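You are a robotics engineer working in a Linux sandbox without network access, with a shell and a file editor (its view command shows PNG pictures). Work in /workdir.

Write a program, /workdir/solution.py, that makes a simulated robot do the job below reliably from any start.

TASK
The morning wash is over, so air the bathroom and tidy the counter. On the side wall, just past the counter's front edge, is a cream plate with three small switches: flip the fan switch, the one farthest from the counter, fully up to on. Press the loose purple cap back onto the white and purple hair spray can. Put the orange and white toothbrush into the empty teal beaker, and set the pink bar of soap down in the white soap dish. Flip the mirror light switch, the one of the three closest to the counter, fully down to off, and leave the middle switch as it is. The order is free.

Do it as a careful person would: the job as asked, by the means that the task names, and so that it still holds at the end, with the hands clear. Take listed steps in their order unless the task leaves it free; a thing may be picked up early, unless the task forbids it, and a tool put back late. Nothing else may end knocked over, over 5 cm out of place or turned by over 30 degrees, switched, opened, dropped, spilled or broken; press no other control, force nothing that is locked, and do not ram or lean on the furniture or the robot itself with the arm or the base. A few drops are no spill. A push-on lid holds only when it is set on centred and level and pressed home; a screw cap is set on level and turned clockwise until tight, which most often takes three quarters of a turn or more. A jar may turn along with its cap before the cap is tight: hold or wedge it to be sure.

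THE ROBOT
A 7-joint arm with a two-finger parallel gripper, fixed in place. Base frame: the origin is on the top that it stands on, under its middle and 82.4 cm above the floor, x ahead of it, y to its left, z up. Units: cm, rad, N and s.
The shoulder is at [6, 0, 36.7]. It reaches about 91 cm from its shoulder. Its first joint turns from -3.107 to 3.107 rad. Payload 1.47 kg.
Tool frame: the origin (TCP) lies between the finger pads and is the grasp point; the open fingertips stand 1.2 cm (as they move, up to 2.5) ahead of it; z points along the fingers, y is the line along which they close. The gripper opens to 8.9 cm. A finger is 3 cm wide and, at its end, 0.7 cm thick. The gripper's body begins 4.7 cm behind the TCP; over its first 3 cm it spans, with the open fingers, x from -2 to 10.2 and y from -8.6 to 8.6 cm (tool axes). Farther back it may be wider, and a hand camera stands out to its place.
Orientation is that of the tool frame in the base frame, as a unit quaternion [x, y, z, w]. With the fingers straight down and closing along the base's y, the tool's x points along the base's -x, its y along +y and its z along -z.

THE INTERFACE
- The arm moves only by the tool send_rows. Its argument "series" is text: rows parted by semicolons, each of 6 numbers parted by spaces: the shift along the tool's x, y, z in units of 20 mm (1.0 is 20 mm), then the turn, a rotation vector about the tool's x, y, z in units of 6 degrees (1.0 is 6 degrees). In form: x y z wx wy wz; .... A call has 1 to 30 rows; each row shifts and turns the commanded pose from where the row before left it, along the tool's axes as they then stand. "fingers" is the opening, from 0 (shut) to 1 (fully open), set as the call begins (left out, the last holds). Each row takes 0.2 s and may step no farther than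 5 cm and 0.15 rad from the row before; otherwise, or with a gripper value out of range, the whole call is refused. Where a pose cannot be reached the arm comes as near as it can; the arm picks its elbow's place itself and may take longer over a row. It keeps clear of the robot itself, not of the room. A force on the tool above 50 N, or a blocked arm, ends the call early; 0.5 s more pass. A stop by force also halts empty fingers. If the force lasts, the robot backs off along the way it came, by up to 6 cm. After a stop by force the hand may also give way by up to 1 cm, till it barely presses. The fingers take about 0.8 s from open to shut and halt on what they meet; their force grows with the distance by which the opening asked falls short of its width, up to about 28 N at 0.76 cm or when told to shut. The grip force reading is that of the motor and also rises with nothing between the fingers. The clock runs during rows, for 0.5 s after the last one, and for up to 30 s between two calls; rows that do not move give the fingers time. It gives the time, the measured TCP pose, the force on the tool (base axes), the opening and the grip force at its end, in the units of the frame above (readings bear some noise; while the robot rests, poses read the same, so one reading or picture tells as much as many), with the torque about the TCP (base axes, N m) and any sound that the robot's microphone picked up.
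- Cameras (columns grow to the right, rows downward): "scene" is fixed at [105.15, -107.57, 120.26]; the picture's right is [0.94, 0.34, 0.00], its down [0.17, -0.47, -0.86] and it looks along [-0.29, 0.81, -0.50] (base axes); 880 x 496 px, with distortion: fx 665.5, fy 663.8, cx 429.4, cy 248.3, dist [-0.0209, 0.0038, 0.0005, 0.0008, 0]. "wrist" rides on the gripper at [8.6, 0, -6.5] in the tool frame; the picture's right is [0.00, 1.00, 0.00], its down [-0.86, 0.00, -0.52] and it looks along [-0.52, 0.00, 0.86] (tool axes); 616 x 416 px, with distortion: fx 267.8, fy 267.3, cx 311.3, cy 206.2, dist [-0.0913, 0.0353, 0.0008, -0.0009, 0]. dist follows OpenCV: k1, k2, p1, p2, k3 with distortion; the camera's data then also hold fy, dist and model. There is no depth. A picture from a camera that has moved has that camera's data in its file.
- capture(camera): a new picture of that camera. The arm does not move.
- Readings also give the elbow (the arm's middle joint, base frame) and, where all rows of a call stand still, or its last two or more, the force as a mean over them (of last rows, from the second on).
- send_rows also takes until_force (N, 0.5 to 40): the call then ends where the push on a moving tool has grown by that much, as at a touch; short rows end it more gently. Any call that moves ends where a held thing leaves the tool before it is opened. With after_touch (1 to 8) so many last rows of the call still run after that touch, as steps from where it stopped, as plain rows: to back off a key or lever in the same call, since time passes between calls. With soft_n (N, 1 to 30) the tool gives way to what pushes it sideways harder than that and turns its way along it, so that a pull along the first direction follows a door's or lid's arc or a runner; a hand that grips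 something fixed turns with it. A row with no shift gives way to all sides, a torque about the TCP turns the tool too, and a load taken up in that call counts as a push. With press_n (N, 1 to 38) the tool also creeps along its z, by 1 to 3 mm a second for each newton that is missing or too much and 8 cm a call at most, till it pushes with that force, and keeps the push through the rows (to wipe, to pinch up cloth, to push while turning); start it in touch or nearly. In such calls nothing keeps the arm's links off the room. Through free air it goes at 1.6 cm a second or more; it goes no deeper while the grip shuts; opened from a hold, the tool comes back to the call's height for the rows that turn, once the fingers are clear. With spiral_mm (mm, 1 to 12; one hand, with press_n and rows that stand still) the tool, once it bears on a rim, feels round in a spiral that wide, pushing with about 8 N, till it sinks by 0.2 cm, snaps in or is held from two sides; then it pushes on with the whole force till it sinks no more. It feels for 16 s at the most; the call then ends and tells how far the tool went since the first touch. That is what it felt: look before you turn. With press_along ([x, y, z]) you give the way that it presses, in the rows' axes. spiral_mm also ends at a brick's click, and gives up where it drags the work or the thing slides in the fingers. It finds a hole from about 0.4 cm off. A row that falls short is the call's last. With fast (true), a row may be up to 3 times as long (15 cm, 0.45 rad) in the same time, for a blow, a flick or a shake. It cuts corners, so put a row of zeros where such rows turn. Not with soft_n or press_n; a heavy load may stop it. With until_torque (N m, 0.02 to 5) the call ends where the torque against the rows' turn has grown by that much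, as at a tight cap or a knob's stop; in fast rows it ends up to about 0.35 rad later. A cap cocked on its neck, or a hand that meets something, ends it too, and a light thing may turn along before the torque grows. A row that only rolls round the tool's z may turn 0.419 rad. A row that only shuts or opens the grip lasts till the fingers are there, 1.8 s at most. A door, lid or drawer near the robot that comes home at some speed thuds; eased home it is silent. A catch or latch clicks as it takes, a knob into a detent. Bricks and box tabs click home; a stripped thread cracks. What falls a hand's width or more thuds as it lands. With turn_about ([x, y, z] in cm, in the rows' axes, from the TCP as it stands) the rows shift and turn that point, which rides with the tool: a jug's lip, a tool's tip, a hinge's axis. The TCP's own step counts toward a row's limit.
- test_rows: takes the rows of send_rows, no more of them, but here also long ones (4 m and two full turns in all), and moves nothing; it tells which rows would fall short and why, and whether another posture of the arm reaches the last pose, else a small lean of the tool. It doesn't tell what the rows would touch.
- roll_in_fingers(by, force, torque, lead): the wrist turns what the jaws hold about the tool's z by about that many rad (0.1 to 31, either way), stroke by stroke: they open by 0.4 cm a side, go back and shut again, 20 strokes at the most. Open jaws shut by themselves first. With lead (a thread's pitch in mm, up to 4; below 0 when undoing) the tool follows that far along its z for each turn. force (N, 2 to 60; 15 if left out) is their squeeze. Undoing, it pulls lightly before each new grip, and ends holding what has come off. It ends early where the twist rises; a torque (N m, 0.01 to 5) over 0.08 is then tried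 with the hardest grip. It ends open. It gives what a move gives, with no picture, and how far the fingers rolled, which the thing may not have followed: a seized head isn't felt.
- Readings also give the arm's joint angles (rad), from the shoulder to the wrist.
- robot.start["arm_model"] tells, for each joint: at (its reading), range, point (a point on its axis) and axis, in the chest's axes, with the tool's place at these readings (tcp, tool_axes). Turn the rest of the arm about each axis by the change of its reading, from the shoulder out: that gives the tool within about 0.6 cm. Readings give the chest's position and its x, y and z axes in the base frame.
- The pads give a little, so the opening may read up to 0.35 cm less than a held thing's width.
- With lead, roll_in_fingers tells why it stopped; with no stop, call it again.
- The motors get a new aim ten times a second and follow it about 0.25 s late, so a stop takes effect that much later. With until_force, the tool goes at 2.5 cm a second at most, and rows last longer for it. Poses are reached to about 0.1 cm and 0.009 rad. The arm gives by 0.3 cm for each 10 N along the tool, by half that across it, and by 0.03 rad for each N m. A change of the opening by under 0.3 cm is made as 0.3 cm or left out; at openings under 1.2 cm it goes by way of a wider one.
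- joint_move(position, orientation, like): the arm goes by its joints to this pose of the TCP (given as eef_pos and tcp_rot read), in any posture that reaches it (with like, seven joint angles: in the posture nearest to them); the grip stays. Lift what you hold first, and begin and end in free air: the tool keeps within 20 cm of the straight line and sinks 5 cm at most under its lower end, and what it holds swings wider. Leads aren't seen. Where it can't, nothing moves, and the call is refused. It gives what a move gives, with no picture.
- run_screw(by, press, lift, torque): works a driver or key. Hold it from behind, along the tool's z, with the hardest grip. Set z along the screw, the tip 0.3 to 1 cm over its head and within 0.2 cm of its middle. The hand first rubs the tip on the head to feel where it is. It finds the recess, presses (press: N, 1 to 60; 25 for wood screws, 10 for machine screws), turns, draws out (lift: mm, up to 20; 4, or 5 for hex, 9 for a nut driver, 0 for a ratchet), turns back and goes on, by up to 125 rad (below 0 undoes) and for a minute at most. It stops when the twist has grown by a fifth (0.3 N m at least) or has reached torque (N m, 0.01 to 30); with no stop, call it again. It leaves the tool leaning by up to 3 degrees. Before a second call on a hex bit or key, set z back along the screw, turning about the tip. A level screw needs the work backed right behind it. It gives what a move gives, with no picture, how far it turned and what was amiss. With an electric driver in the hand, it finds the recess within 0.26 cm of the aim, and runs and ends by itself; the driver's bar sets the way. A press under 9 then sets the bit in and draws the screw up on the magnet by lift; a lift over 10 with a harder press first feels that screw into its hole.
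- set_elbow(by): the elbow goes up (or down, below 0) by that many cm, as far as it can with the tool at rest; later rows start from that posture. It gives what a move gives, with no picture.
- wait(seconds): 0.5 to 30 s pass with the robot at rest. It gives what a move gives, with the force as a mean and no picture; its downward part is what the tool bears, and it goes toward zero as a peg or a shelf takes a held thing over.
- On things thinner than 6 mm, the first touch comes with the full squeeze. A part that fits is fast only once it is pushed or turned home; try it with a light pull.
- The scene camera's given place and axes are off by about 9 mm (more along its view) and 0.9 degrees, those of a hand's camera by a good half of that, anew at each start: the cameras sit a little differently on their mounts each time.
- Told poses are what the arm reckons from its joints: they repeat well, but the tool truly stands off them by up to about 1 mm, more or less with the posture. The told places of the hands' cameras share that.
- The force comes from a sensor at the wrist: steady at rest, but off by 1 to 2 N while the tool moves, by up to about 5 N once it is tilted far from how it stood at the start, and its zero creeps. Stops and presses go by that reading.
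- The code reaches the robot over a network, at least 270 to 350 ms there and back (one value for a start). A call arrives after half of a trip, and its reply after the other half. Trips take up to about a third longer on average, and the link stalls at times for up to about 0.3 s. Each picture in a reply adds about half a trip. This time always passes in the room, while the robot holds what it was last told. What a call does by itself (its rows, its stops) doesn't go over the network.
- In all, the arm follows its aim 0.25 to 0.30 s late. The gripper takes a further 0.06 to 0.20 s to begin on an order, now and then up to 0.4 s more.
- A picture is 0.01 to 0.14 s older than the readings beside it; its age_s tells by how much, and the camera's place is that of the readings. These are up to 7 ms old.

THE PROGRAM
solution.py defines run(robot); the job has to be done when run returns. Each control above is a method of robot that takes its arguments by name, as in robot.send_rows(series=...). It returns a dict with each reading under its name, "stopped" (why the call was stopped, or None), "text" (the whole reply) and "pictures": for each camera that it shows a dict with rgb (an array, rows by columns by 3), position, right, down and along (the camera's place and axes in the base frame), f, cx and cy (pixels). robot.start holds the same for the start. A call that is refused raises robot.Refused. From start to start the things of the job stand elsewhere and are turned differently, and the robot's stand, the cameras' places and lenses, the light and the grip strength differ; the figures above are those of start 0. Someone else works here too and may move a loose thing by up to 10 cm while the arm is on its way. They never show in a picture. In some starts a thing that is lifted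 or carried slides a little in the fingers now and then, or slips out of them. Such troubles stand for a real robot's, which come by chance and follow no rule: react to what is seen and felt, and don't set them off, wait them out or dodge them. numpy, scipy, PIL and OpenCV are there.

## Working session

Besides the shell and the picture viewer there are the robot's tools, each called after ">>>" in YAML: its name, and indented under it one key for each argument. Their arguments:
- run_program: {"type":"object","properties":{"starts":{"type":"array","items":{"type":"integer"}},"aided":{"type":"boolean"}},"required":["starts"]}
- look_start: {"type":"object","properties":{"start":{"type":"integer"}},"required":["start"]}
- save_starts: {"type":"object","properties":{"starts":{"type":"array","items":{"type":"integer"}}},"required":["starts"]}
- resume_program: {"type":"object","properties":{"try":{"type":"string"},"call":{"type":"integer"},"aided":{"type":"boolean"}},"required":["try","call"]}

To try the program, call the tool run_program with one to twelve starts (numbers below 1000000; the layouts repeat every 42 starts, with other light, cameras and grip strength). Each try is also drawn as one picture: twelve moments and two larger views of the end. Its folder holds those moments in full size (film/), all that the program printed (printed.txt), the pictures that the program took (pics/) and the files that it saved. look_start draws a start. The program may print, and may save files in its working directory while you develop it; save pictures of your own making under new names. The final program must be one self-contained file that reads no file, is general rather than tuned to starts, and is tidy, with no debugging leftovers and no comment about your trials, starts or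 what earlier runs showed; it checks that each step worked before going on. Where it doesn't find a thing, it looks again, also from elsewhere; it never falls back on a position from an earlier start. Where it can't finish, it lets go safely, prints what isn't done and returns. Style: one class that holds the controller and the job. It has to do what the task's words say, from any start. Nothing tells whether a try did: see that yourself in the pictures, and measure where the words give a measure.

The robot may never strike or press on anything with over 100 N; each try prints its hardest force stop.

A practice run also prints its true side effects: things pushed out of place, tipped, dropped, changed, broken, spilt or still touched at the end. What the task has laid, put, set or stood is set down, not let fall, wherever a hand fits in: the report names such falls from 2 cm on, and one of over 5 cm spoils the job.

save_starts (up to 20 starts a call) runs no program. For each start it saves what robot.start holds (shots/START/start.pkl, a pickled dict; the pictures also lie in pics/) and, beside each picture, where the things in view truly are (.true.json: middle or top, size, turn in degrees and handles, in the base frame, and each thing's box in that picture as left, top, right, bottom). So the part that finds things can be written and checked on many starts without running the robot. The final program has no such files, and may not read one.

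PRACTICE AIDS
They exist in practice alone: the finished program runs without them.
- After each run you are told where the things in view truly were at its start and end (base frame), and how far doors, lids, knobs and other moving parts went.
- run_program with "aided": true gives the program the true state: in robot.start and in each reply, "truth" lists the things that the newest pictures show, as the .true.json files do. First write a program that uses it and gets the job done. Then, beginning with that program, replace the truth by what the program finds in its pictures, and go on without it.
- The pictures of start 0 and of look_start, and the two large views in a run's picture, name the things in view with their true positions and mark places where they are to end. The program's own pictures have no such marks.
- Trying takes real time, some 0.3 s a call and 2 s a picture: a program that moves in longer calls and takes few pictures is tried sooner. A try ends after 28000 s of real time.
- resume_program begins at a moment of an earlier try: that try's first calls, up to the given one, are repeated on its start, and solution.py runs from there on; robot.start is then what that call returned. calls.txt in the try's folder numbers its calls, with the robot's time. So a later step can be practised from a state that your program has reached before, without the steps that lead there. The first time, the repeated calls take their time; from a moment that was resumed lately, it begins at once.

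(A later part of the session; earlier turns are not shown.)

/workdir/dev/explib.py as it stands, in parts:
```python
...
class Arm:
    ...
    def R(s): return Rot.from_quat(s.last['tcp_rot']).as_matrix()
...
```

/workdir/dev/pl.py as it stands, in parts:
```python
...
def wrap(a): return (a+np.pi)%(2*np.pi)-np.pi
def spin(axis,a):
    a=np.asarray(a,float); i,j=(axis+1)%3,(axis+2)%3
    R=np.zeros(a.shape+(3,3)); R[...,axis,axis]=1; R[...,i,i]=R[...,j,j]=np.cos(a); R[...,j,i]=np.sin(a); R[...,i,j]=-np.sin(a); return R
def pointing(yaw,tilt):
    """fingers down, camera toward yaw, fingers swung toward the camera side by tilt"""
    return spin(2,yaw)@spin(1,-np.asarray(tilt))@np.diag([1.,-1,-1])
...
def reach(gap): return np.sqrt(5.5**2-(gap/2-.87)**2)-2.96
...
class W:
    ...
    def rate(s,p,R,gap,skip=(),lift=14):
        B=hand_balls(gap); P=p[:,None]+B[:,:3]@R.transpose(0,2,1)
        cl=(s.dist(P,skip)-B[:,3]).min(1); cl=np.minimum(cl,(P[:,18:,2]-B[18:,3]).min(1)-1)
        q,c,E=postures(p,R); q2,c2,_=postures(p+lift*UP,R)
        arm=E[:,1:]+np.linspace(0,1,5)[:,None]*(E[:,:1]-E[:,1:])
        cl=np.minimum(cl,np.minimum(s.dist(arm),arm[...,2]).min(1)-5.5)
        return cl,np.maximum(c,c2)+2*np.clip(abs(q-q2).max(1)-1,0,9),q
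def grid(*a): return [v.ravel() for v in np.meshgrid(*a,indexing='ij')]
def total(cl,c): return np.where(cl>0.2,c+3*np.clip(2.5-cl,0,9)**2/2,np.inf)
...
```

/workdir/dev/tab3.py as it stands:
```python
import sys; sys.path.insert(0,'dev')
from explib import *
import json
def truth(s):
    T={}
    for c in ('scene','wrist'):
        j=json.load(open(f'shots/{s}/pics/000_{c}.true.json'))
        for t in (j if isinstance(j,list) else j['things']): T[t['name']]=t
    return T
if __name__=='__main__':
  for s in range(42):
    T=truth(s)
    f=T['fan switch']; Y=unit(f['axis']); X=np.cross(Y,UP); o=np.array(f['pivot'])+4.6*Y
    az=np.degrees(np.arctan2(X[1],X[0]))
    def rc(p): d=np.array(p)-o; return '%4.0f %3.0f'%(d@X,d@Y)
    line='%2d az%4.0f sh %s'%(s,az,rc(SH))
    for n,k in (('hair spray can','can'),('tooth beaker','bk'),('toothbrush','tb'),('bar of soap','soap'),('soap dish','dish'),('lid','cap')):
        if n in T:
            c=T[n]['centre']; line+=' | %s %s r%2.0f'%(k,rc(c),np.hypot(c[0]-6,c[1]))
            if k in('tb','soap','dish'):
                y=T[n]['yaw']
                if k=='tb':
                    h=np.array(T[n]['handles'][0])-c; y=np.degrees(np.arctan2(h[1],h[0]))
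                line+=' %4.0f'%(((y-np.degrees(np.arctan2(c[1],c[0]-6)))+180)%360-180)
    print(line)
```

View /workdir/view/a.png

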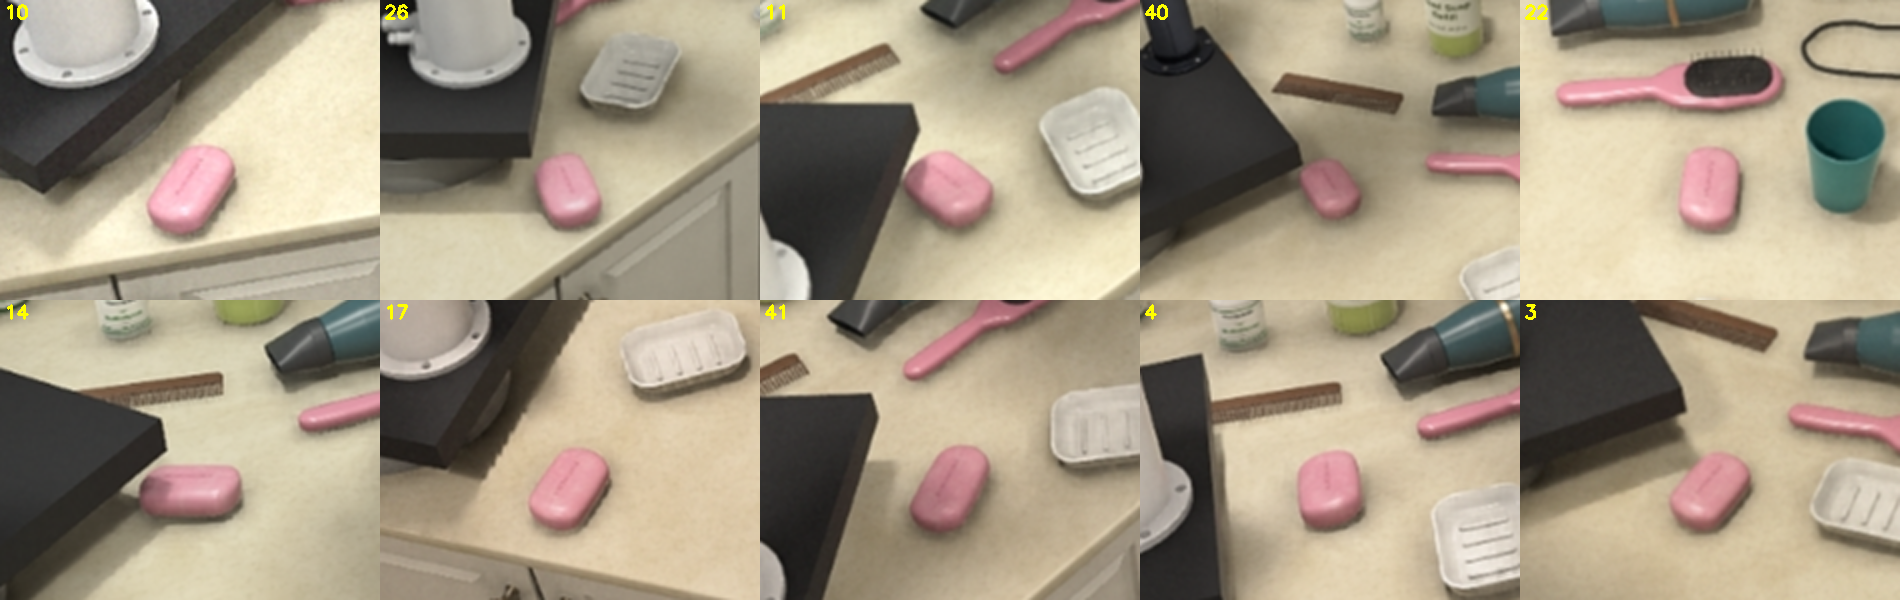

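```bash
cd /workdir && cat > dev/pl2.py <<'E'
import sys; sys.path.insert(0,'dev')
from pl import *
for st in range(42):
    w=W(st); t0=time.time()
    az=lambda n:np.arctan2(w.t[n][1],w.t[n][0]-6)
    tb=w.t['brush']; Rb=spin(2,tb[2]); 
    s,flip,tilt=grid([3,4,5.],[0,np.pi],np.radians(np.arange(-55,56,10)))
    G=pointing(flip,tilt); g=np.c_[s,0*s,.15+reach(2)*np.cos(tilt)+1.5*abs(np.sin(tilt))]
    g[:,0]-=G[:,0,2]*1.2+G[:,0,0]*np.sign(G[:,2,0])*-0.8*(abs(tilt)>.2)
    a=w.rate(np.r_[tb[:2],0]+g@Rb.T,Rb@G,3.0,('brush',),16); A=total(*a[:2])
    best=(np.inf,)
    beta,yaw=grid(np.radians([-15,0,15]),np.radians(np.arange(0,360,15)))
    O=spin(2,yaw)@spin(1,-np.pi/2+beta)   # brush x -> up ; brush z(up side) -> toward -yaw
    foot=np.r_[w.t['beaker'][:2],.7]-O[:,:,0]*[1,1,0]*4
    for i in np.where(np.isfinite(A))[0]:
        p=foot+O@(g[i]+[9.5,0,-.5]); R=O@G[i]
        b=w.rate(p,R,3.0,('brush',),12); B=total(*b[:2])+0.3*abs(a[2][i,6]-b[2][:,6])+0.5*(R[:,2,2]+1)**2; j=B.argmin()
        if A[i]+B[j]<best[0]: best=(A[i]+B[j],s[i],flip[i],np.degrees(tilt[i]),a[0][i],a[1][i],np.degrees(beta[j]),np.degrees(np.arccos(-R[j,2,2])),np.degrees(wrap(np.arctan2(R[j,1,2],R[j,0,2])-az('beaker'))),b[0][j],b[1][j],a[2][i,6],b[2][j,6],b[2][j,4])
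    line='%2d '%st+('tot %.1f s %.0f flip %.0f tilt %3.0f cl %.1f c %.1f | beta %3.0f T %3.0f dir %4.0f cl %.1f c %.1f q7 %.1f %.1f q5 %.1f'%best if len(best)>1 else 'NONE picks %d'%np.isfinite(A).sum())
    if st in (1,3,12,13,14,17,19,34,36,37,40):
        tilt,yaw=grid(np.radians(np.arange(-25,76,5)),np.radians(np.arange(0,360,10))); R=pointing(yaw,tilt)
        a=w.rate(np.tile(np.r_[w.t['cap'][:2],4.8],(len(R),1)),R,6.2,('cap',),12); i=total(*a[:2]).argmin(); line+=' || cap %.0f %.0f cl %.1f c %.1f'%(np.degrees(tilt[i]),np.degrees(wrap(yaw[i]-az('cap'))),a[0][i],a[1][i])
    print(line)
E
python3 dev/pl2.py
```

```text
 0 tot 0.8 s 5 flip 0 tilt -15 cl 2.4 c 0.0 | beta  15 T  60 dir  -16 cl 2.5 c 0.3 q7 -0.3 0.7 q5 0.1
 1 tot 0.5 s 5 flip 0 tilt -25 cl 3.1 c 0.1 | beta  15 T  50 dir   -4 cl 2.5 c 0.0 q7 0.9 0.0 q5 0.1 || cap 10 -6 cl 1.5 c 0.0
 2 tot 1.5 s 5 flip 3 tilt  -5 cl 3.2 c 0.3 | beta  15 T  80 dir  116 cl 2.9 c 0.3 q7 2.5 0.7 q5 0.7
 3 tot 1.1 s 5 flip 3 tilt  -5 cl 2.4 c 0.1 | beta  15 T  80 dir   93 cl 2.9 c 0.4 q7 1.4 0.9 q5 0.8 || cap 5 -15 cl 3.1 c 0.0
 4 tot 0.8 s 5 flip 3 tilt  15 cl 3.3 c 0.1 | beta  15 T  60 dir   82 cl 2.5 c 0.4 q7 0.0 0.9 q5 1.2
 5 tot 0.8 s 5 flip 3 tilt  15 cl 3.3 c 0.1 | beta  15 T  60 dir   82 cl 2.2 c 0.3 q7 0.6 0.7 q5 1.0
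 6 NONE picks 0
 7 tot 8.3 s 5 flip 3 tilt   5 cl 0.5 c 1.5 | beta  15 T  70 dir  -20 cl 3.2 c 0.6 q7 2.8 2.6 q5 0.6
 8 tot 0.4 s 5 flip 0 tilt -25 cl 2.7 c 0.0 | beta  15 T  50 dir   14 cl 2.5 c 0.3 q7 -0.1 0.0 q5 -0.5
 9 tot 12.2 s 3 flip 0 tilt  25 cl 0.4 c 1.3 | beta  15 T 100 dir  -90 cl 1.2 c 0.9 q7 2.8 2.5 q5 -1.2
10 tot 0.0 s 5 flip 3 tilt  45 cl 2.6 c 0.0 | beta  15 T  30 dir -174 cl 2.8 c 0.0 q7 0.0 0.0 q5 -0.1
11 tot 1.3 s 5 flip 3 tilt  -5 cl 2.3 c 0.2 | beta  15 T  80 dir  -30 cl 2.9 c 0.5 q7 2.2 2.6 q5 0.8
12 tot 3.0 s 5 flip 0 tilt  15 cl 3.3 c 0.1 | beta  15 T  90 dir  -64 cl 1.9 c 1.3 q7 0.4 2.5 q5 -1.1 || cap 10 -6 cl 1.5 c 0.0
13 tot 0.2 s 5 flip 0 tilt -25 cl 3.1 c 0.0 | beta  15 T  50 dir    4 cl 2.5 c 0.0 q7 0.3 0.0 q5 -0.1 || cap 5 -15 cl 2.0 c 0.0
14 tot 0.9 s 5 flip 3 tilt   5 cl 2.4 c 0.0 | beta  15 T  70 dir   83 cl 3.2 c 0.5 q7 0.1 1.0 q5 0.7 || cap 15 -24 cl 1.6 c 1.0
15 tot 0.1 s 5 flip 0 tilt -25 cl 3.1 c 0.0 | beta  15 T  50 dir   -4 cl 2.5 c 0.0 q7 0.0 0.0 q5 0.1
16 tot 0.2 s 5 flip 0 tilt -25 cl 3.1 c 0.0 | beta  15 T  50 dir   -6 cl 2.5 c 0.1 q7 -0.3 0.0 q5 0.2
17 tot 0.5 s 5 flip 0 tilt -15 cl 3.3 c 0.1 | beta  15 T  60 dir    7 cl 2.5 c 0.0 q7 0.9 0.0 q5 -0.2 || cap 15 -46 cl 1.5 c 0.2
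18 tot 3.1 s 5 flip 0 tilt -15 cl 1.2 c 0.2 | beta  15 T  60 dir   12 cl 2.5 c 0.2 q7 -0.1 -0.1 q5 -0.3
19 tot 0.8 s 5 flip 0 tilt -25 cl 3.1 c 0.3 | beta  15 T  50 dir  -21 cl 2.5 c 0.2 q7 1.9 1.0 q5 -0.4 || cap 15 -46 cl 1.3 c 0.2
20 tot 3.0 s 3 flip 3 tilt -15 cl 1.9 c 0.0 | beta  15 T  90 dir   33 cl 1.8 c 1.1 q7 0.0 0.1 q5 2.2
21 tot 12.2 s 3 flip 0 tilt  25 cl 0.4 c 0.0 | beta  15 T 100 dir   78 cl 1.2 c 1.2 q7 0.0 -2.5 q5 1.1
22 tot 0.2 s 5 flip 0 tilt -15 cl 3.3 c 0.0 | beta  15 T  60 dir    9 cl 2.5 c 0.1 q7 0.1 0.1 q5 -0.3
23 tot 2.4 s 3 flip 3 tilt -15 cl 2.6 c 0.0 | beta  15 T  90 dir  -38 cl 1.8 c 1.1 q7 0.0 -0.1 q5 -2.1
24 tot 2.1 s 5 flip 3 tilt  -5 cl 3.2 c 0.4 | beta  15 T  80 dir    4 cl 2.7 c 1.2 q7 2.6 2.0 q5 -0.4
25 tot 2.1 s 4 flip 3 tilt  -5 cl 3.2 c 0.6 | beta  15 T  80 dir   81 cl 2.4 c 0.5 q7 2.6 0.9 q5 0.9
26 tot 1.0 s 4 flip 3 tilt  -5 cl 2.8 c 0.4 | beta  15 T  80 dir -162 cl 2.4 c 0.0 q7 0.4 -0.1 q5 -0.3
27 tot 0.1 s 5 flip 3 tilt  45 cl 2.6 c 0.0 | beta  15 T  30 dir -171 cl 2.8 c 0.0 q7 0.0 -0.1 q5 -0.0
28 tot 1.1 s 5 flip 3 tilt  25 cl 2.3 c 0.3 | beta  15 T  50 dir  148 cl 2.5 c 0.1 q7 2.2 0.3 q5 0.4
29 tot 2.2 s 5 flip 3 tilt  35 cl 1.7 c 0.5 | beta  15 T  40 dir  121 cl 2.7 c 0.1 q7 2.5 0.4 q5 0.5
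30 tot 0.7 s 4 flip 3 tilt   5 cl 2.9 c 0.1 | beta  15 T  70 dir  109 cl 2.3 c 0.3 q7 0.9 0.7 q5 0.8
31 tot 1.2 s 5 flip 0 tilt -15 cl 3.3 c 0.4 | beta  15 T  60 dir    2 cl 2.5 c 0.0 q7 2.2 0.0 q5 -0.1
32 tot 0.3 s 5 flip 3 tilt  45 cl 2.6 c 0.0 | beta  15 T  30 dir -130 cl 2.8 c 0.1 q7 0.0 -0.6 q5 -0.4
33 tot 0.2 s 5 flip 0 tilt -25 cl 3.1 c 0.0 | beta  15 T  50 dir   -6 cl 2.5 c 0.1 q7 -0.3 0.0 q5 0.2
34 tot 0.2 s 5 flip 0 tilt -15 cl 3.3 c 0.0 | beta  15 T  60 dir    7 cl 2.5 c 0.0 q7 0.1 0.1 q5 -0.3 || cap 15 -24 cl 1.6 c 1.0
35 tot 1.2 s 5 flip 3 tilt   5 cl 3.2 c 0.3 | beta  15 T  70 dir  103 cl 2.9 c 0.3 q7 2.0 0.7 q5 1.0
36 tot 0.4 s 5 flip 0 tilt  -5 cl 2.6 c 0.0 | beta  15 T  70 dir   -4 cl 3.2 c 0.0 q7 -0.4 0.0 q5 0.1 || cap 10 -16 cl 2.0 c 0.2
37 tot 0.6 s 5 flip 3 tilt  25 cl 3.2 c 0.0 | beta  15 T  50 dir  -86 cl 2.5 c 0.3 q7 -0.3 -1.0 q5 -0.9 || cap 15 16 cl 1.0 c 0.7
38 tot 0.2 s 5 flip 3 tilt  45 cl 2.4 c 0.1 | beta  15 T  30 dir -169 cl 2.8 c 0.0 q7 0.0 -0.1 q5 -0.1
39 tot 1.2 s 5 flip 3 tilt   5 cl 3.2 c 0.5 | beta  15 T  70 dir    7 cl 3.2 c 0.5 q7 -2.6 -2.6 q5 -0.3
40 tot 0.6 s 5 flip 3 tilt  35 cl 3.0 c 0.0 | beta  15 T  40 dir  -87 cl 2.7 c 0.2 q7 0.0 -1.2 q5 -0.6 || cap 15 6 cl 1.0 c 0.5
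41 tot 1.7 s 5 flip 3 tilt  -5 cl 2.5 c 0.4 | beta  15 T  80 dir   99 cl 2.9 c 0.4 q7 2.6 0.7 q5 1.2
```

```bash
mkdir -p /workdir/src && cd /workdir && cat > src/a_base.py <<'E'
"""Air the bathroom and tidy the counter: two switches, the spray can's cap, the soap and the toothbrush.

Lengths are in cm and angles in rad. A pose is a pair (position, rotation matrix) in the base frame.
The room frame lies on the counter's level under the middle switch: x points into the side wall and
y runs along that wall toward the counter.
"""
import itertools

import cv2
import numpy as np
from scipy.ndimage import map_coordinates
from scipy.optimize import least_squares
from scipy.spatial.transform import Rotation

UP = np.array([0.0, 0.0, 1.0])
FLAT = np.array([1.0, 1.0, 0.0])

# The robot.
SHOULDER = np.array([6.0, 0.0, 36.7])
UPPER_ARM = np.array([5.25, 0.0, 29.3])
FOREARM = np.array([-7.75, 0.0, 34.25])
HAND = np.array([-7.6, 0.0, 24.68])
STRAIGHT_ELBOW = 0.3998
LIMITS = np.array([[-3.05, 3.05], [-2.02, 2.05], [-3.05, 3.05], [-0.05, 3.15], [-3.05, 3.05], [-1.65, 3.10],
                   [-3.05, 3.05]])
FULL_GAP = 8.9
CAMERA_PLACE = np.array([8.6, 0.0, -6.5])
CAMERA_LEAN = 0.542
STAND = ((-13.8, -13.5, 5.5), (13.8, 22.0, 10.0))

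# The room, in its own frame. The hand keeps out of the boxes: wall, backsplash, sockets and the things at the back.
COUNTER_EDGE = 16.2
KEEP_OUT = (((0.6, -200, -200), (200, 200, 200)), ((-1.3, COUNTER_EDGE, -9), (9, 200, 10)),
            ((-5.5, 50, -9), (9, 200, 22)), ((-59, 43.5, -9), (-33, 200, 4.2)), ((-62, 52, -9), (-36, 200, 9)),
            ((-200, 64, -9), (9, 200, 24)))
SWITCH_PITCH = 4.6
LEVER_LENGTH = 2.24
LEVER_SWING = 0.454

# The loose things: half length, half width and height. The toothbrush has its head at +x.
SIZE = {"cap": (2.4, 2.4, 4.3), "can": (2.4, 2.4, 15.4), "beaker": (3.65, 3.65, 10.0),
        "soap": (4.35, 2.85, 3.0), "dish": (6.25, 4.5, 2.4), "brush": (9.5, 0.75, 1.7)}
ROUND = ("cap", "can", "beaker")
CAP_SEAT = 12.3
DISH_FLOOR = 0.9
BEAKER_FLOOR = 0.7
# The opening on the way to each thing, and the openings that tell that it is held.
APPROACH_GAP = {"cap": 6.4, "soap": 7.2, "brush": 3.0, "beaker": FULL_GAP}
HELD_GAP = {"cap": (4.2, 5.1), "soap": (5.0, 6.1), "brush": (0.25, 1.7), "beaker": (6.2, 7.6)}


def unit(v):
    v = np.asarray(v, float)
    return v / np.linalg.norm(v, axis=-1, keepdims=True)


def wrap(angle):
    return (angle + np.pi) % (2 * np.pi) - np.pi


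def grid(*axes):
    return [a.ravel() for a in np.meshgrid(*axes, indexing="ij")]


def spin(axis, angle):
    """Rotation matrices about the axis numbered 0, 1 or 2."""
    angle = np.asarray(angle, float)
    i, j = (axis + 1) % 3, (axis + 2) % 3
    R = np.zeros(angle.shape + (3, 3))
    R[..., axis, axis] = 1
    R[..., i, i] = R[..., j, j] = np.cos(angle)
    R[..., j, i] = np.sin(angle)
    R[..., i, j] = -np.sin(angle)
    return R


def turned(vector):
    return Rotation.from_rotvec(vector).as_matrix()


def turn_between(first, second):
    return Rotation.from_matrix(first.T @ second).as_rotvec()


def frame(z, x):
    z = unit(z)
    x = unit(x - z * (x @ z))
    return np.column_stack([x, np.cross(z, x), z])


def pointing(yaw, tilt):
    """Fingers down with the camera on the side of yaw, then swung toward that side by tilt."""
    return spin(2, yaw) @ spin(1, -np.asarray(tilt)) @ np.diag([1.0, -1.0, -1.0])


def compose(outer, inner):
    return outer[0] + (outer[1] @ inner[0][..., None])[..., 0], outer[1] @ inner[1]


def invert(pose):
    return -pose[1].T @ pose[0], pose[1].T


def raised(pose, height):
    return pose[0] + height * UP, pose[1]


def bearing(point):
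    return np.arctan2(point[..., 1], point[..., 0] - SHOULDER[0])


def heading(R):
    return np.arctan2(R[1, 0], R[0, 0])


def tool_turn(q):
    """The tool's orientation at the joint angles q."""
    R = np.eye(3)
    for i in range(7):
        R = R @ spin(1 if i % 2 else 2, q[..., i])
    return R @ spin(2, np.pi)


def postures(p, R, samples=41):
    """For each pose the most relaxed joint angles, their strain (inf: out of reach), the elbow and the wrist."""
    q7 = np.linspace(-2.9, 2.9, samples)
    R6 = R[:, None] @ spin(2, -q7 - np.pi)
    wrist = p[:, None] - R6 @ HAND - SHOULDER
    upper, fore = np.linalg.norm(UPPER_ARM), np.linalg.norm(FOREARM)
    bend = ((wrist ** 2).sum(-1) - upper ** 2 - fore ** 2) / (2 * upper * fore)
    q4 = STRAIGHT_ELBOW + np.arccos(np.clip(bend, -1, 1))
    in_forearm = spin(1, -q4) @ UPPER_ARM + FOREARM
    in_hand = np.einsum("...ji,...j->...i", R6, wrist)
    sine = -in_hand[..., 1] / in_forearm[..., 0]
    possible = np.tile((abs(bend) <= 1) & (abs(sine) <= 1), 4)
    twist = np.arcsin(np.clip(sine, -1, 1))
    angles, elbows = [], []
    for q5 in (twist, wrap(np.pi - twist)):
        q6 = wrap(np.arctan2(in_forearm[..., 0] * np.cos(q5), in_forearm[..., 2])
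                  - np.arctan2(in_hand[..., 0], in_hand[..., 2]))
        R3 = R6 @ spin(1, -q6) @ spin(2, -q5) @ spin(1, -q4)
        for s in (1, -1):
            q1 = np.arctan2(s * R3[..., 1, 2], s * R3[..., 0, 2])
            q2 = s * np.arccos(np.clip(R3[..., 2, 2], -1, 1))
            q3 = np.arctan2(s * R3[..., 2, 1], -s * R3[..., 2, 0])
            angles.append(np.stack([q1, q2, q3, q4, q5, q6, q7 + 0 * q4], -1))
            elbows.append(R3 @ UPPER_ARM)
    q, elbows = np.concatenate(angles, 1), np.concatenate(elbows, 1)
    margin = np.minimum(q - LIMITS[:, 0], LIMITS[:, 1] - q).min(-1)
    strain = (0.5 * wrap(q[..., 0] - bearing(p)[:, None]) ** 2 + q ** 2 @ [0, 0, 0.5, 0, 0.2, 0, 0.05]
              + 4 * np.clip(0.4 - margin, 0, 1) + 5 * np.clip(0.85 - q[..., 3], 0, 1))
    strain[~possible | (margin < 0.05)] = np.inf
    i, k = np.arange(len(p)), strain.argmin(1)
    return q[i, k], strain[i, k], SHOULDER + elbows[i, k], SHOULDER + wrist[i, k % samples]


def fingertip(gap):
    """How far the fingertips stand ahead of the TCP at this opening."""
    return np.sqrt(5.5 ** 2 - (gap / 2 - 0.87) ** 2) - 2.96


def finger_balls(gap):
    """Balls (x, y, z, radius) that fill the fingers, in the tool frame."""
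    tip = fingertip(gap)
    return np.array([(x, s * (gap / 2 + 0.35), tip - 0.35, 0.35) for s in (1, -1) for x in (-1.15, 0, 1.15)]
                    + [(x, s * (gap / 2 + 0.6), tip - z, 0.65) for s in (1, -1) for x in (-0.9, 0.9)
                       for z in (1.7, 3.0, 4.3)])


def hand_balls(gap):
    """Balls that fill the rest of the hand: links, body, camera and wrist."""
    tip = fingertip(gap)
    balls = [(0, s * (gap / 2 + y), tip - z, 1.3) for s in (1, -1) for y, z in ((1.1, 5.2), (2.1, 6.6), (3.1, 8.0))]
    for z, half in ((-5.2, 1.8), (-8, 2.3), (-11, 2.9), (-14, 3.2)):
        balls += [(x, y, z, 0.5) for x in (-half, half) for y in (-4.6, -2.3, 0, 2.3, 4.6)]
        balls += [(0, y, z, 0.5) for y in (-4.7, 4.7)]
    balls += [(-4.8, y, z, 1.0) for y in (-1.2, 1.2) for z in (-8.7, -11)]
    balls += [(9.2, 0, -7.5, 1.9), (6.3, 0, -9.7, 1.2), (0, -4.6, -16.5, 1.2)] + [(0, 0, z, 4.0) for z in (-17, -21, -25)]
    return np.array(balls)


def thing_balls(name):
    """Balls that fill a loose thing, in its own frame."""
    length, width, height = SIZE[name]
    if name == "brush":
        return np.array([(x, 0, 0.7, 0.7) for x in np.linspace(-8.8, 8.8, 12)])
    around = np.arange(12) * np.pi / 6
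    bulge = 1.0 if name in ROUND else 0.6
    x, y = (np.sign(v) * abs(v) ** bulge for v in (np.cos(around), np.sin(around)))
    return np.array([((length - 0.5) * a, (width - 0.5) * b, z, 0.5) for a, b in zip(x, y) for z in (0.5, height - 0.5)])


def box_distance(points, low, high):
    d = np.maximum(np.asarray(low) - points, points - np.asarray(high))
    return np.linalg.norm(np.maximum(d, 0), axis=-1) + np.minimum(d.max(-1), 0)


def post_distance(points, foot, radius, top):
    side = np.hypot(points[..., 0] - foot[0], points[..., 1] - foot[1]) - radius
    above = points[..., 2] - top
    return np.hypot(np.maximum(side, 0), np.maximum(above, 0)) + np.minimum(np.maximum(side, above), 0)
E
cat > src/c_arm.py <<'E'


class BathroomJob:
    """Holds the robot's controller, what is known of the room, and the steps of the job."""

    def __init__(self, robot):
        self.robot = robot
        self.reading = robot.start
        self.room = None
        self.switch_height = None
        self.things = {}
        self.held = None
        self.grip = None
        self.moved_aside = {}
        self.mount_error = np.zeros(6)

    # ---- The arm ----

    @property
    def tool(self):
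        return np.array(self.reading["eef_pos"]), Rotation.from_quat(self.reading["tcp_rot"]).as_matrix()

    @property
    def gap(self):
        return self.reading["opening"]

    def rows(self, poses, pace, swing):
        """The rows that lead from where the tool is through these poses."""
        rows, (p0, R0) = [], self.tool
        for p, R in poses:
            turn = turn_between(R0, R)
            count = max(1, int(np.ceil(max(np.linalg.norm(p - p0) / pace, np.linalg.norm(turn) / swing))))
            for i in range(count):
                shift = (R0 @ turned(turn * i / count)).T @ (p - p0) / count
                rows.append(np.r_[shift / 2, turn / count / np.radians(6)])
            p0, R0 = p, R
        return rows

    @staticmethod
    def series(rows):
        return "; ".join(" ".join(f"{v:.4f}" for v in row) for row in rows)

    def glide(self, *poses, pace=2.0, touch=None):
        """Move through the poses; tells whether a force stopped the move."""
        rows = self.rows(poses, pace, 0.1)
        options = {} if touch is None else {"until_force": touch}
        for i in range(0, len(rows), 30):
            self.reading = self.robot.send_rows(series=self.series(rows[i:i + 30]), **options)
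            if self.reading["stopped"]:
                break
        stopped = bool(self.reading["stopped"])
        self.rest()
        return stopped

    def rest(self, seconds=0.5):
        """Let the arm settle; gives the mean force on the tool."""
        self.reading = self.robot.wait(seconds=seconds)
        return np.array(self.reading["ft_force"])

    def set_gap(self, gap):
        self.reading = self.robot.send_rows(series="0 0 0 0 0 0", fingers=float(np.clip(gap / FULL_GAP, 0, 1)))
        self.rest()

    def is_at(self, pose, slack=0.5):
        p, R = self.tool
        return np.linalg.norm(p - pose[0]) < slack and np.linalg.norm(turn_between(R, pose[1])) < slack / 10

    def move(self, *poses, pace=2.0, touch=None):
        """Move through the poses and make sure that the last one is reached."""
        if self.glide(*poses, pace=pace, touch=touch):
            raise RuntimeError("the hand met something on its way")
        if not self.is_at(poses[-1], 0.15) and self.is_at(poses[-1], 2.0):
            self.glide(poses[-1], pace=pace, touch=touch)
        if not self.is_at(poses[-1]):
            raise RuntimeError("the arm fell short of its aim")

    def in_reach(self, poses):
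        """Whether the arm, from its present posture, can follow these poses."""
        return "fall short" not in self.robot.test_rows(series=self.series(self.rows(poses, 400, 4)))["text"]

    def swing_to(self, pose, like=None):
        """Go to a pose in free air by the joints, ending in a relaxed posture."""
        if like is None:
            like = postures(pose[0][None], pose[1][None], 121)[0][0]
        self.reading = self.robot.joint_move(position=pose[0].tolist(), like=like.tolist(),
                                             orientation=Rotation.from_matrix(pose[1]).as_quat().tolist())
        self.rest()

    # ---- Room to move ----

    def distance(self, points, things):
        """How far points are from the fixtures and from the given things."""
        in_room = (points - self.room[0]) @ self.room[1]
        found = [box_distance(in_room, *box) for box in KEEP_OUT]
        found += [box_distance(points, *STAND), post_distance(points, SHOULDER, 6.5, 42),
                  post_distance(points, (2, 0), 11, 6)]
        for name, (p, R) in things.items():
            length, width, height = SIZE[name]
            if name in ROUND and R[2, 2] > 0.9:
                found.append(post_distance(points, p, width, p[2] + height))
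            else:
                found.append(box_distance((points - p) @ R, (-length, -width, 0), (length, width, height)))
        return np.min(found, 0)

    def others(self, *names):
        return {name: pose for name, pose in self.things.items() if name not in names}

    def clearance(self, p, R, balls, things, floor=True):
        """For each pose, the room that balls riding on it have."""
        points = p[:, None] + balls[:, :3] @ R.transpose(0, 2, 1)
        room = self.distance(points, things)
        return ((np.minimum(room, points[..., 2]) if floor else room) - balls[:, 3]).min(1)

    def assess(self, p, R, gap, things):
        """For each tool pose, the room that hand and forearm have, the arm's strain and its joint angles."""
        q, strain, elbow, wrist = postures(p, R)
        room = np.full(len(p), -np.inf)
        ok = np.isfinite(strain)
        if ok.any():
            forearm = wrist[ok, None] + np.linspace(0, 0.8, 5)[:, None] * (elbow - wrist)[ok, None]
            room[ok] = np.min([self.clearance(p[ok], R[ok], hand_balls(gap), things),
                               self.clearance(p[ok], R[ok], finger_balls(gap), things, floor=False),
                               np.minimum(self.distance(forearm, things), forearm[..., 2]).min(1) - 5.5], 0)
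        return room, strain, q

    def effort(self, p, R, gap, things, lift):
        """How hard it is to come straight down to each tool pose from lift above it, and the joint angles there."""
        room, strain, q = self.assess(p, R, gap, things)
        cost = np.full(len(p), np.inf)
        ok = room > 0.4
        if ok.any():
            room_above, strain_above, q_above = self.assess(p[ok] + lift * UP, R[ok], gap, things)
            room_between = self.clearance(p[ok] + min(3, lift) * UP, R[ok], hand_balls(gap), things)
            least = np.min([room[ok], room_above, room_between], 0)
            cost[ok] = np.where(least > 0.4, np.maximum(strain[ok], strain_above) + 1.5 * np.clip(2.2 - least, 0, 9) ** 2
                                + 2 * np.clip(abs(q[ok] - q_above).max(1) - 1, 0, 9), np.inf)
        return cost, q

    def route(self, start, goal, gap, load=None, q_start=None):
        """Poses that lead round the base from start to goal, arching over what is in the way; None if there are none.

        load is the name of a carried thing and its pose in the tool frame.
        """
        q = postures(*map(np.array, zip(start, goal)))[0]
        q_start = q[0] if q_start is None else q_start
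        t = np.r_[0, 0, np.linspace(0, 1, 11)[1:-1], 1, 1]
        arch = np.r_[0, np.ones(11), 0]
        R = tool_turn(q_start + t[:, None] * (q[1] - q_start))
        R = turned((1 - t)[:, None] * turn_between(R[0].T, start[1].T) * -1) @ R if False else R
        R[:2], R[-2:] = start[1], goal[1]
        ends = np.array([(np.hypot(p[0] - SHOULDER[0], p[1]), bearing(p), p[2]) for p in (start[0], goal[0])])
        radius, angle, height = (ends[0] + t[:, None] * (ends[1] - ends[0])).T
        things = self.others(load[0]) if load else self.things
        best = (0.3, None)
        for floor, inward in sorted(itertools.product(range(0, 45, 3), (0, 5, 10, 18)), key=lambda a: a[0] + 2 * a[1]):
            level = ends[:, 2].min() + floor
            r = radius - inward * np.sin(np.pi * t) * np.clip((radius - 45) / 20, -1, 1)
            p = np.c_[SHOULDER[0] + r * np.cos(angle), r * np.sin(angle), np.maximum(height, level * arch)]
            fine = np.r_[p, (p[1:] + p[:-1]) / 2], np.r_[R, [a @ turned(turn_between(a, b) / 2) for a, b in zip(R, R[1:])]]
            room = self.assess(*fine, gap, things)[0]
            room = np.minimum(room, self.clearance(*fine, finger_balls(gap), {}))
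            if load:
                room = np.minimum(room, self.clearance(*compose(fine, load[1]), thing_balls(load[0]), things))
            wanted = min(2.5, room[0] - 0.05, room[len(t) - 1] - 0.05)
            if room.min() >= wanted:
                return list(zip(p, R))[1:]
            if room.min() > best[0]:
                best = (room.min(), list(zip(p, R))[1:])
        return best[1]

    def travel(self, goal):
        """Bring the tool, with whatever it holds, to a pose in free air."""
        load = (self.held, self.grip) if self.held else None
        path = self.route(self.tool, goal, self.gap, load, np.array(self.reading["joint angles"]))
        if path is None or not self.in_reach(path):
            self.relax()
            path = self.route(self.tool, goal, self.gap, load, np.array(self.reading["joint angles"]))
        if path is None or not self.in_reach(path):
            raise RuntimeError("there is no free way for the arm")
        self.move(*path, pace=2.0 if load else 3.5)

    def relax(self):
        """Rise into free air over the middle of the counter and take a relaxed posture there."""
        p, R = self.tool
        inward = unit((SHOULDER - p) * FLAT) * np.clip(np.linalg.norm((p - SHOULDER) * FLAT) - 50, -12, 25)
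        self.glide((p + np.clip(22 - p[2], 0, 12) * UP, R))
        self.glide((p * FLAT + inward + max(p[2], 36) * UP, R))
        p, R = self.tool
        self.swing_to((p, R if self.held else pointing(bearing(p), 0.5)))
E
sed -i '/if False else R/d' src/c_arm.py
cat > src/e_job.py <<'E'

    # ---- Choosing grips ----

    @staticmethod
    def holds(name):
        """The tool poses, in the thing's frame, that grip it, and how much each is to be avoided."""
        if name == "cap":
            tilt, height = grid(np.radians(np.arange(-20, 61, 5)), (4.0, 4.7))
            return np.outer(height, UP), pointing(0 * tilt, tilt), 0.5 * tilt ** 2 + 0.6 * (height - 4.0)
        if name == "beaker":
            tilt = np.radians(np.arange(-15, 46, 15))
            return np.outer(9.3 + 0 * tilt, UP), pointing(0 * tilt, tilt), 0.5 * tilt ** 2
        if name == "soap":
            along, side, tilt = grid((0.0, 1.2, -1.2), (0.0,), np.radians(np.arange(-24, 49, 8)))
            lowest, gap, avoid = 0.6, 5.6, 1.5 * tilt ** 2 + 0.5 * abs(along)
        else:
            along, side, tilt = grid((-6, -3, 0, 3, 4, 5), (0, np.pi), np.radians(np.arange(-30, 51, 10)))
            lowest, gap, avoid = 0.12, 1.0, 0.5 * tilt ** 2
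        R = pointing(side, tilt)
        # The pad's spot that is to meet the thing lies toward the corner that hangs lowest.
        spot = np.c_[-np.sign(R[:, 2, 0]) * np.clip(2 * abs(tilt), 0, 0.9), 0 * tilt, fingertip(gap) - 0.6 - lowest + 0 * tilt]
        x = along - (R @ spot[..., None])[:, 0, 0]
        return np.c_[x, 0 * x, lowest + fingertip(gap) * np.cos(tilt) + 1.5 * abs(np.sin(tilt))], R, avoid

    @staticmethod
    def alike(name, pose):
        """The poses that leave a thing looking as it does in this one."""
        yaw = np.arange(0, 2 * np.pi, np.pi / 18 if name in ROUND else 2 * np.pi if name == "brush" else np.pi)
        return np.tile(pose[0], (len(yaw), 1)), pose[1] @ spin(2, yaw)

    def homes(self, name, things):
        """The poses in which a thing is put away."""
        if name == "cap":
            return self.alike(name, raised(things["can"], CAP_SEAT))
        if name == "soap":
            return self.alike(name, raised(things["dish"], DISH_FLOOR))
        lean, yaw = grid((-0.25, 0.0, 0.25), np.arange(24) * np.pi / 12)
        R = spin(2, yaw) @ spin(1, lean - np.pi / 2)
        foot = things["beaker"][0] + BEAKER_FLOOR * UP - 4 * R[:, :, 0] * FLAT
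        return foot + R @ [SIZE["brush"][0], 0, -0.5], R

    def plan(self, name, things, goals, home=True):
        """The best ways to carry a thing to one of the goals, as (cost, hold, start, goal), cheapest first."""
        hold_p, hold_R, avoid = self.holds(name)
        if name == "brush" and home:
            avoid = np.where(hold_p[:, 0] + 1.8 * hold_R[:, 0, 2] > 2.5, avoid, np.inf)
        rest = {other: pose for other, pose in things.items() if other != name}
        starts = self.alike(name, things[name])
        h, i = grid(np.flatnonzero(np.isfinite(avoid)), np.arange(len(starts[0])))
        picks = compose((starts[0][i], starts[1][i]), (hold_p[h], hold_R[h]))
        pick_cost, pick_q = self.effort(*picks, APPROACH_GAP[name], rest, HOVER)
        if home:
            rest = {other: pose for other, pose in rest.items() if other != HOME[name] or name == "brush"}
        load_room = self.clearance(*goals, thing_balls(name), {k: v for k, v in rest.items() if not home or k != HOME[name]}, False)
        plans = []
        for k in np.unique(h[np.isfinite(pick_cost)]):
            places = compose(goals, (hold_p[k], hold_R[k]))
            cost, q = self.effort(*places, APPROACH_GAP[name], rest, DROP[name] if home else 4.0)
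            cost += np.where(load_room > 0.2, 0.5 * (1 + places[1][:, 2, 2]) ** 2, np.inf)
            mine = np.flatnonzero(h == k)
            total = pick_cost[mine, None] + cost + avoid[k] + 0.15 * abs(pick_q[mine, None, 2:] - q[:, 2:])[..., ::2].sum(-1)
            a, b = np.unravel_index(total.argmin(), total.shape)
            if np.isfinite(total[a, b]):
                plans.append((total[a, b], (hold_p[k], hold_R[k]), (starts[0][i[mine[a]]], starts[1][i[mine[a]]]),
                              (goals[0][b], goals[1][b])))
        return sorted(plans, key=lambda plan: plan[0])
E
cat >> src/a_base.py <<'E'
E
sed -i 's/^BEAKER_FLOOR = 0.7/BEAKER_FLOOR = 0.7\nHOME = {"cap": "can", "soap": "dish", "brush": "beaker"}\n# How high the hand waits over a thing before it takes it, and over each thing'"'"'s home before it sets it down.\nHOVER = 10.0\nDROP = {"cap": 5.0, "soap": 5.0, "brush": 12.0}/' src/a_base.py
cat > dev/tp.py <<'E'
import sys,time; sys.path.insert(0,'dev')
exec(open('src/a_base.py').read()+open('src/c_arm.py').read()+open('src/e_job.py').read())
from tab3 import truth
np.set_printoptions(precision=2,suppress=True,linewidth=170)
NAMES={'hair spray can':'can','tooth beaker':'beaker','toothbrush':'brush','bar of soap':'soap','soap dish':'dish'}
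def job(st):
    class R: start={}
    j=BathroomJob(R); T=truth(st); f=T['fan switch']; Y=unit(f['axis']); X=np.cross(Y,UP); o=(np.array(f['pivot'])+4.6*Y)*FLAT
    j.room=(o,np.column_stack([X,Y,UP]))
    for n,k in NAMES.items(): j.things[k]=(np.array(T[n]['centre'])*FLAT,spin(2,np.radians(T[n]['yaw'])))
    j.things['cap']=(o-14.6*X+40*Y,np.eye(3)); return j
if __name__=='__main__':
  for st in map(int,sys.argv[1:]) if sys.argv[1:] else range(42):
    j=job(st); line='%2d'%st
    for n in HOME:
        t=time.time(); P=j.plan(n,j.things,j.homes(n,j.things))
        line+=' | %s %5.1f n%2d %.1fs'%(n,P[0][0] if P else np.inf,len(P),time.time()-t)
        if P:
            _,h,s,g=P[0]; t=time.time(); r=j.route(raised(compose(s,h),3),raised(compose(g,h),DROP[n]),5,(n,invert(h))); line+=' z%3.0f %.1fs'%(max(p[2] for p,_ in r) if r else -1,time.time()-t)
        else: line+=' '*10
        if n=='cap': j.things['cap']=raised(j.things['can'],CAP_SEAT)
        if n=='soap': j.things['soap']=raised(j.things['dish'],.9)
    print(line)
E
python3 dev/tp.py
```

```text
 0 | cap   0.1 n24 0.6s z 22 0.1s | soap   1.4 n30 0.1s z  9 0.0s | brush   0.3 n35 0.4s z 33 0.1s
 1 | cap   inf n 0 0.1s           | soap   0.9 n30 0.1s z  9 0.0s | brush   0.5 n39 0.5s z 27 0.1s
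 2 | cap   0.1 n17 0.3s z 22 0.0s | soap   1.1 n29 0.1s z  9 0.0s | brush   1.5 n15 0.3s z 27 0.1s
 3 | cap   1.0 n20 0.4s z 23 0.1s | soap   3.1 n12 0.0s z  9 0.0s | brush   1.1 n17 0.3s z 27 0.1s
 4 | cap   0.3 n24 0.5s z 22 0.1s | soap   3.8 n30 0.1s z 33 0.1s | brush   0.9 n35 0.6s z 27 0.1s
 5 | cap   0.0 n24 0.6s z 22 0.1s | soap   1.3 n27 0.1s z  9 0.0s | brush   0.9 n35 0.6s z 27 0.1s
 6 | cap   0.6 n34 0.6s z 22 0.1s | soap   1.4 n27 0.1s z 18 0.0s | brush   inf n 0 0.0s          
 7 | cap   0.1 n24 0.4s z 22 0.1s | soap   1.1 n30 0.1s z  9 0.0s | brush   6.0 n 3 0.1s z 27 0.1s
 8 | cap   0.2 n34 0.7s z 22 0.1s | soap   2.6 n20 0.1s z 27 0.1s | brush   0.3 n37 0.7s z 28 0.1s
 9 | cap   0.3 n22 0.5s z 22 0.1s | soap   2.0 n28 0.1s z  9 0.0s | brush   inf n 0 0.0s          
10 | cap   1.3 n26 0.5s z 22 0.1s | soap   inf n 0 0.0s           | brush   0.3 n35 0.6s z 28 0.0s
11 | cap   0.3 n20 0.3s z 22 0.1s | soap   7.1 n 2 0.0s z 21 0.1s | brush   1.3 n20 0.3s z 27 0.1s
12 | cap   1.4 n 5 0.3s z 23 0.1s | soap   2.6 n27 0.1s z  9 0.0s | brush   2.6 n15 0.2s z 30 0.1s
13 | cap   1.3 n 9 0.3s z 23 0.1s | soap   0.3 n30 0.1s z  9 0.0s | brush   0.3 n37 0.6s z 27 0.1s
14 | cap   2.1 n 8 0.3s z 23 0.1s | soap   3.8 n13 0.1s z 21 0.1s | brush   0.9 n13 0.2s z 27 0.1s
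15 | cap   0.1 n34 0.7s z 22 0.1s | soap   0.8 n24 0.1s z  9 0.0s | brush   0.3 n35 0.5s z 30 0.1s
16 | cap   0.0 n30 0.7s z 22 0.1s | soap   0.7 n29 0.1s z  9 0.0s | brush   0.3 n39 0.8s z 27 0.1s
17 | cap   1.6 n13 0.3s z 23 0.1s | soap   6.6 n25 0.1s z  9 0.0s | brush   0.5 n31 0.5s z 27 0.1s
18 | cap   0.1 n28 0.6s z 22 0.1s | soap   1.7 n30 0.1s z  9 0.0s | brush   2.8 n 4 0.1s z 27 0.1s
19 | cap   1.7 n28 0.4s z 22 0.0s | soap   0.8 n24 0.1s z 12 0.0s | brush   0.9 n24 0.2s z 28 0.1s
20 | cap   0.1 n18 0.5s z 22 0.1s | soap   1.3 n23 0.1s z  9 0.0s | brush   2.1 n 8 0.1s z 27 0.1s
21 | cap   0.1 n24 0.4s z 22 0.1s | soap   1.1 n30 0.1s z  9 0.0s | brush   4.5 n 3 0.1s z 27 0.1s
22 | cap   0.1 n20 0.4s z 22 0.1s | soap   inf n 0 0.1s           | brush   0.3 n31 0.5s z 27 0.1s
23 | cap   0.0 n32 0.7s z 22 0.1s | soap   0.4 n30 0.1s z  9 0.0s | brush   2.0 n20 0.3s z 27 0.1s
24 | cap   0.1 n34 0.7s z 22 0.1s | soap   0.3 n30 0.1s z  9 0.0s | brush   1.9 n13 0.3s z 27 0.2s
25 | cap   0.1 n28 0.5s z 22 0.1s | soap   0.6 n27 0.1s z  9 0.0s | brush   1.8 n18 0.3s z 27 0.1s
26 | cap   0.0 n34 0.9s z 22 0.1s | soap   9.6 n 3 0.0s z  9 0.0s | brush   0.4 n27 0.6s z 27 0.1s
27 | cap   0.6 n28 0.6s z 22 0.1s | soap   0.8 n26 0.1s z  9 0.0s | brush   0.4 n39 0.7s z 30 0.1s
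28 | cap   0.0 n34 0.8s z 22 0.1s | soap   1.7 n27 0.1s z  9 0.0s | brush   0.5 n39 0.8s z 28 0.1s
29 | cap   0.0 n34 0.9s z 22 0.1s | soap   0.9 n23 0.1s z  9 0.0s | brush   1.4 n15 0.4s z 28 0.1s
30 | cap   1.0 n20 0.5s z 22 0.1s | soap   0.8 n30 0.1s z  9 0.0s | brush   0.8 n36 0.6s z 27 0.1s
31 | cap   0.1 n28 0.5s z 22 0.1s | soap   2.4 n24 0.1s z 12 0.0s | brush   0.9 n39 0.4s z 27 0.1s
32 | cap   1.8 n 6 0.3s z 22 0.1s | soap   3.6 n17 0.1s z  9 0.0s | brush   0.5 n39 0.6s z 30 0.1s
33 | cap   0.2 n16 0.3s z 22 0.1s | soap   1.2 n30 0.1s z  9 0.0s | brush   0.3 n35 0.6s z 27 0.1s
34 | cap   6.4 n 1 0.2s z 23 0.1s | soap   0.7 n30 0.1s z  9 0.0s | brush   0.3 n35 0.5s z 27 0.1s
35 | cap   0.0 n34 0.8s z 22 0.1s | soap   2.8 n24 0.1s z  9 0.0s | brush   1.4 n35 0.6s z 33 0.1s
36 | cap   5.9 n 5 0.2s z 22 0.1s | soap   1.1 n26 0.1s z  9 0.0s | brush   0.4 n27 0.4s z 27 0.1s
37 | cap   inf n 0 0.2s           | soap   0.6 n29 0.1s z  9 0.0s | brush   0.7 n24 0.4s z 27 0.1s
38 | cap   0.1 n28 0.5s z 22 0.1s | soap   0.8 n27 0.1s z  9 0.0s | brush   0.6 n38 0.6s z 33 0.1s
39 | cap   0.0 n34 0.7s z 22 0.1s | soap   1.8 n21 0.1s z  9 0.0s | brush   0.8 n23 0.3s z 27 0.1s
40 | cap   inf n 0 0.1s           | soap   6.6 n 2 0.0s z  9 0.0s | brush   0.8 n28 0.3s z 30 0.1s
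41 | cap   0.6 n28 0.5s z 22 0.1s | soap   5.8 n 3 0.0s z 12 0.0s | brush   1.5 n23 0.4s z 27 0.1s
```

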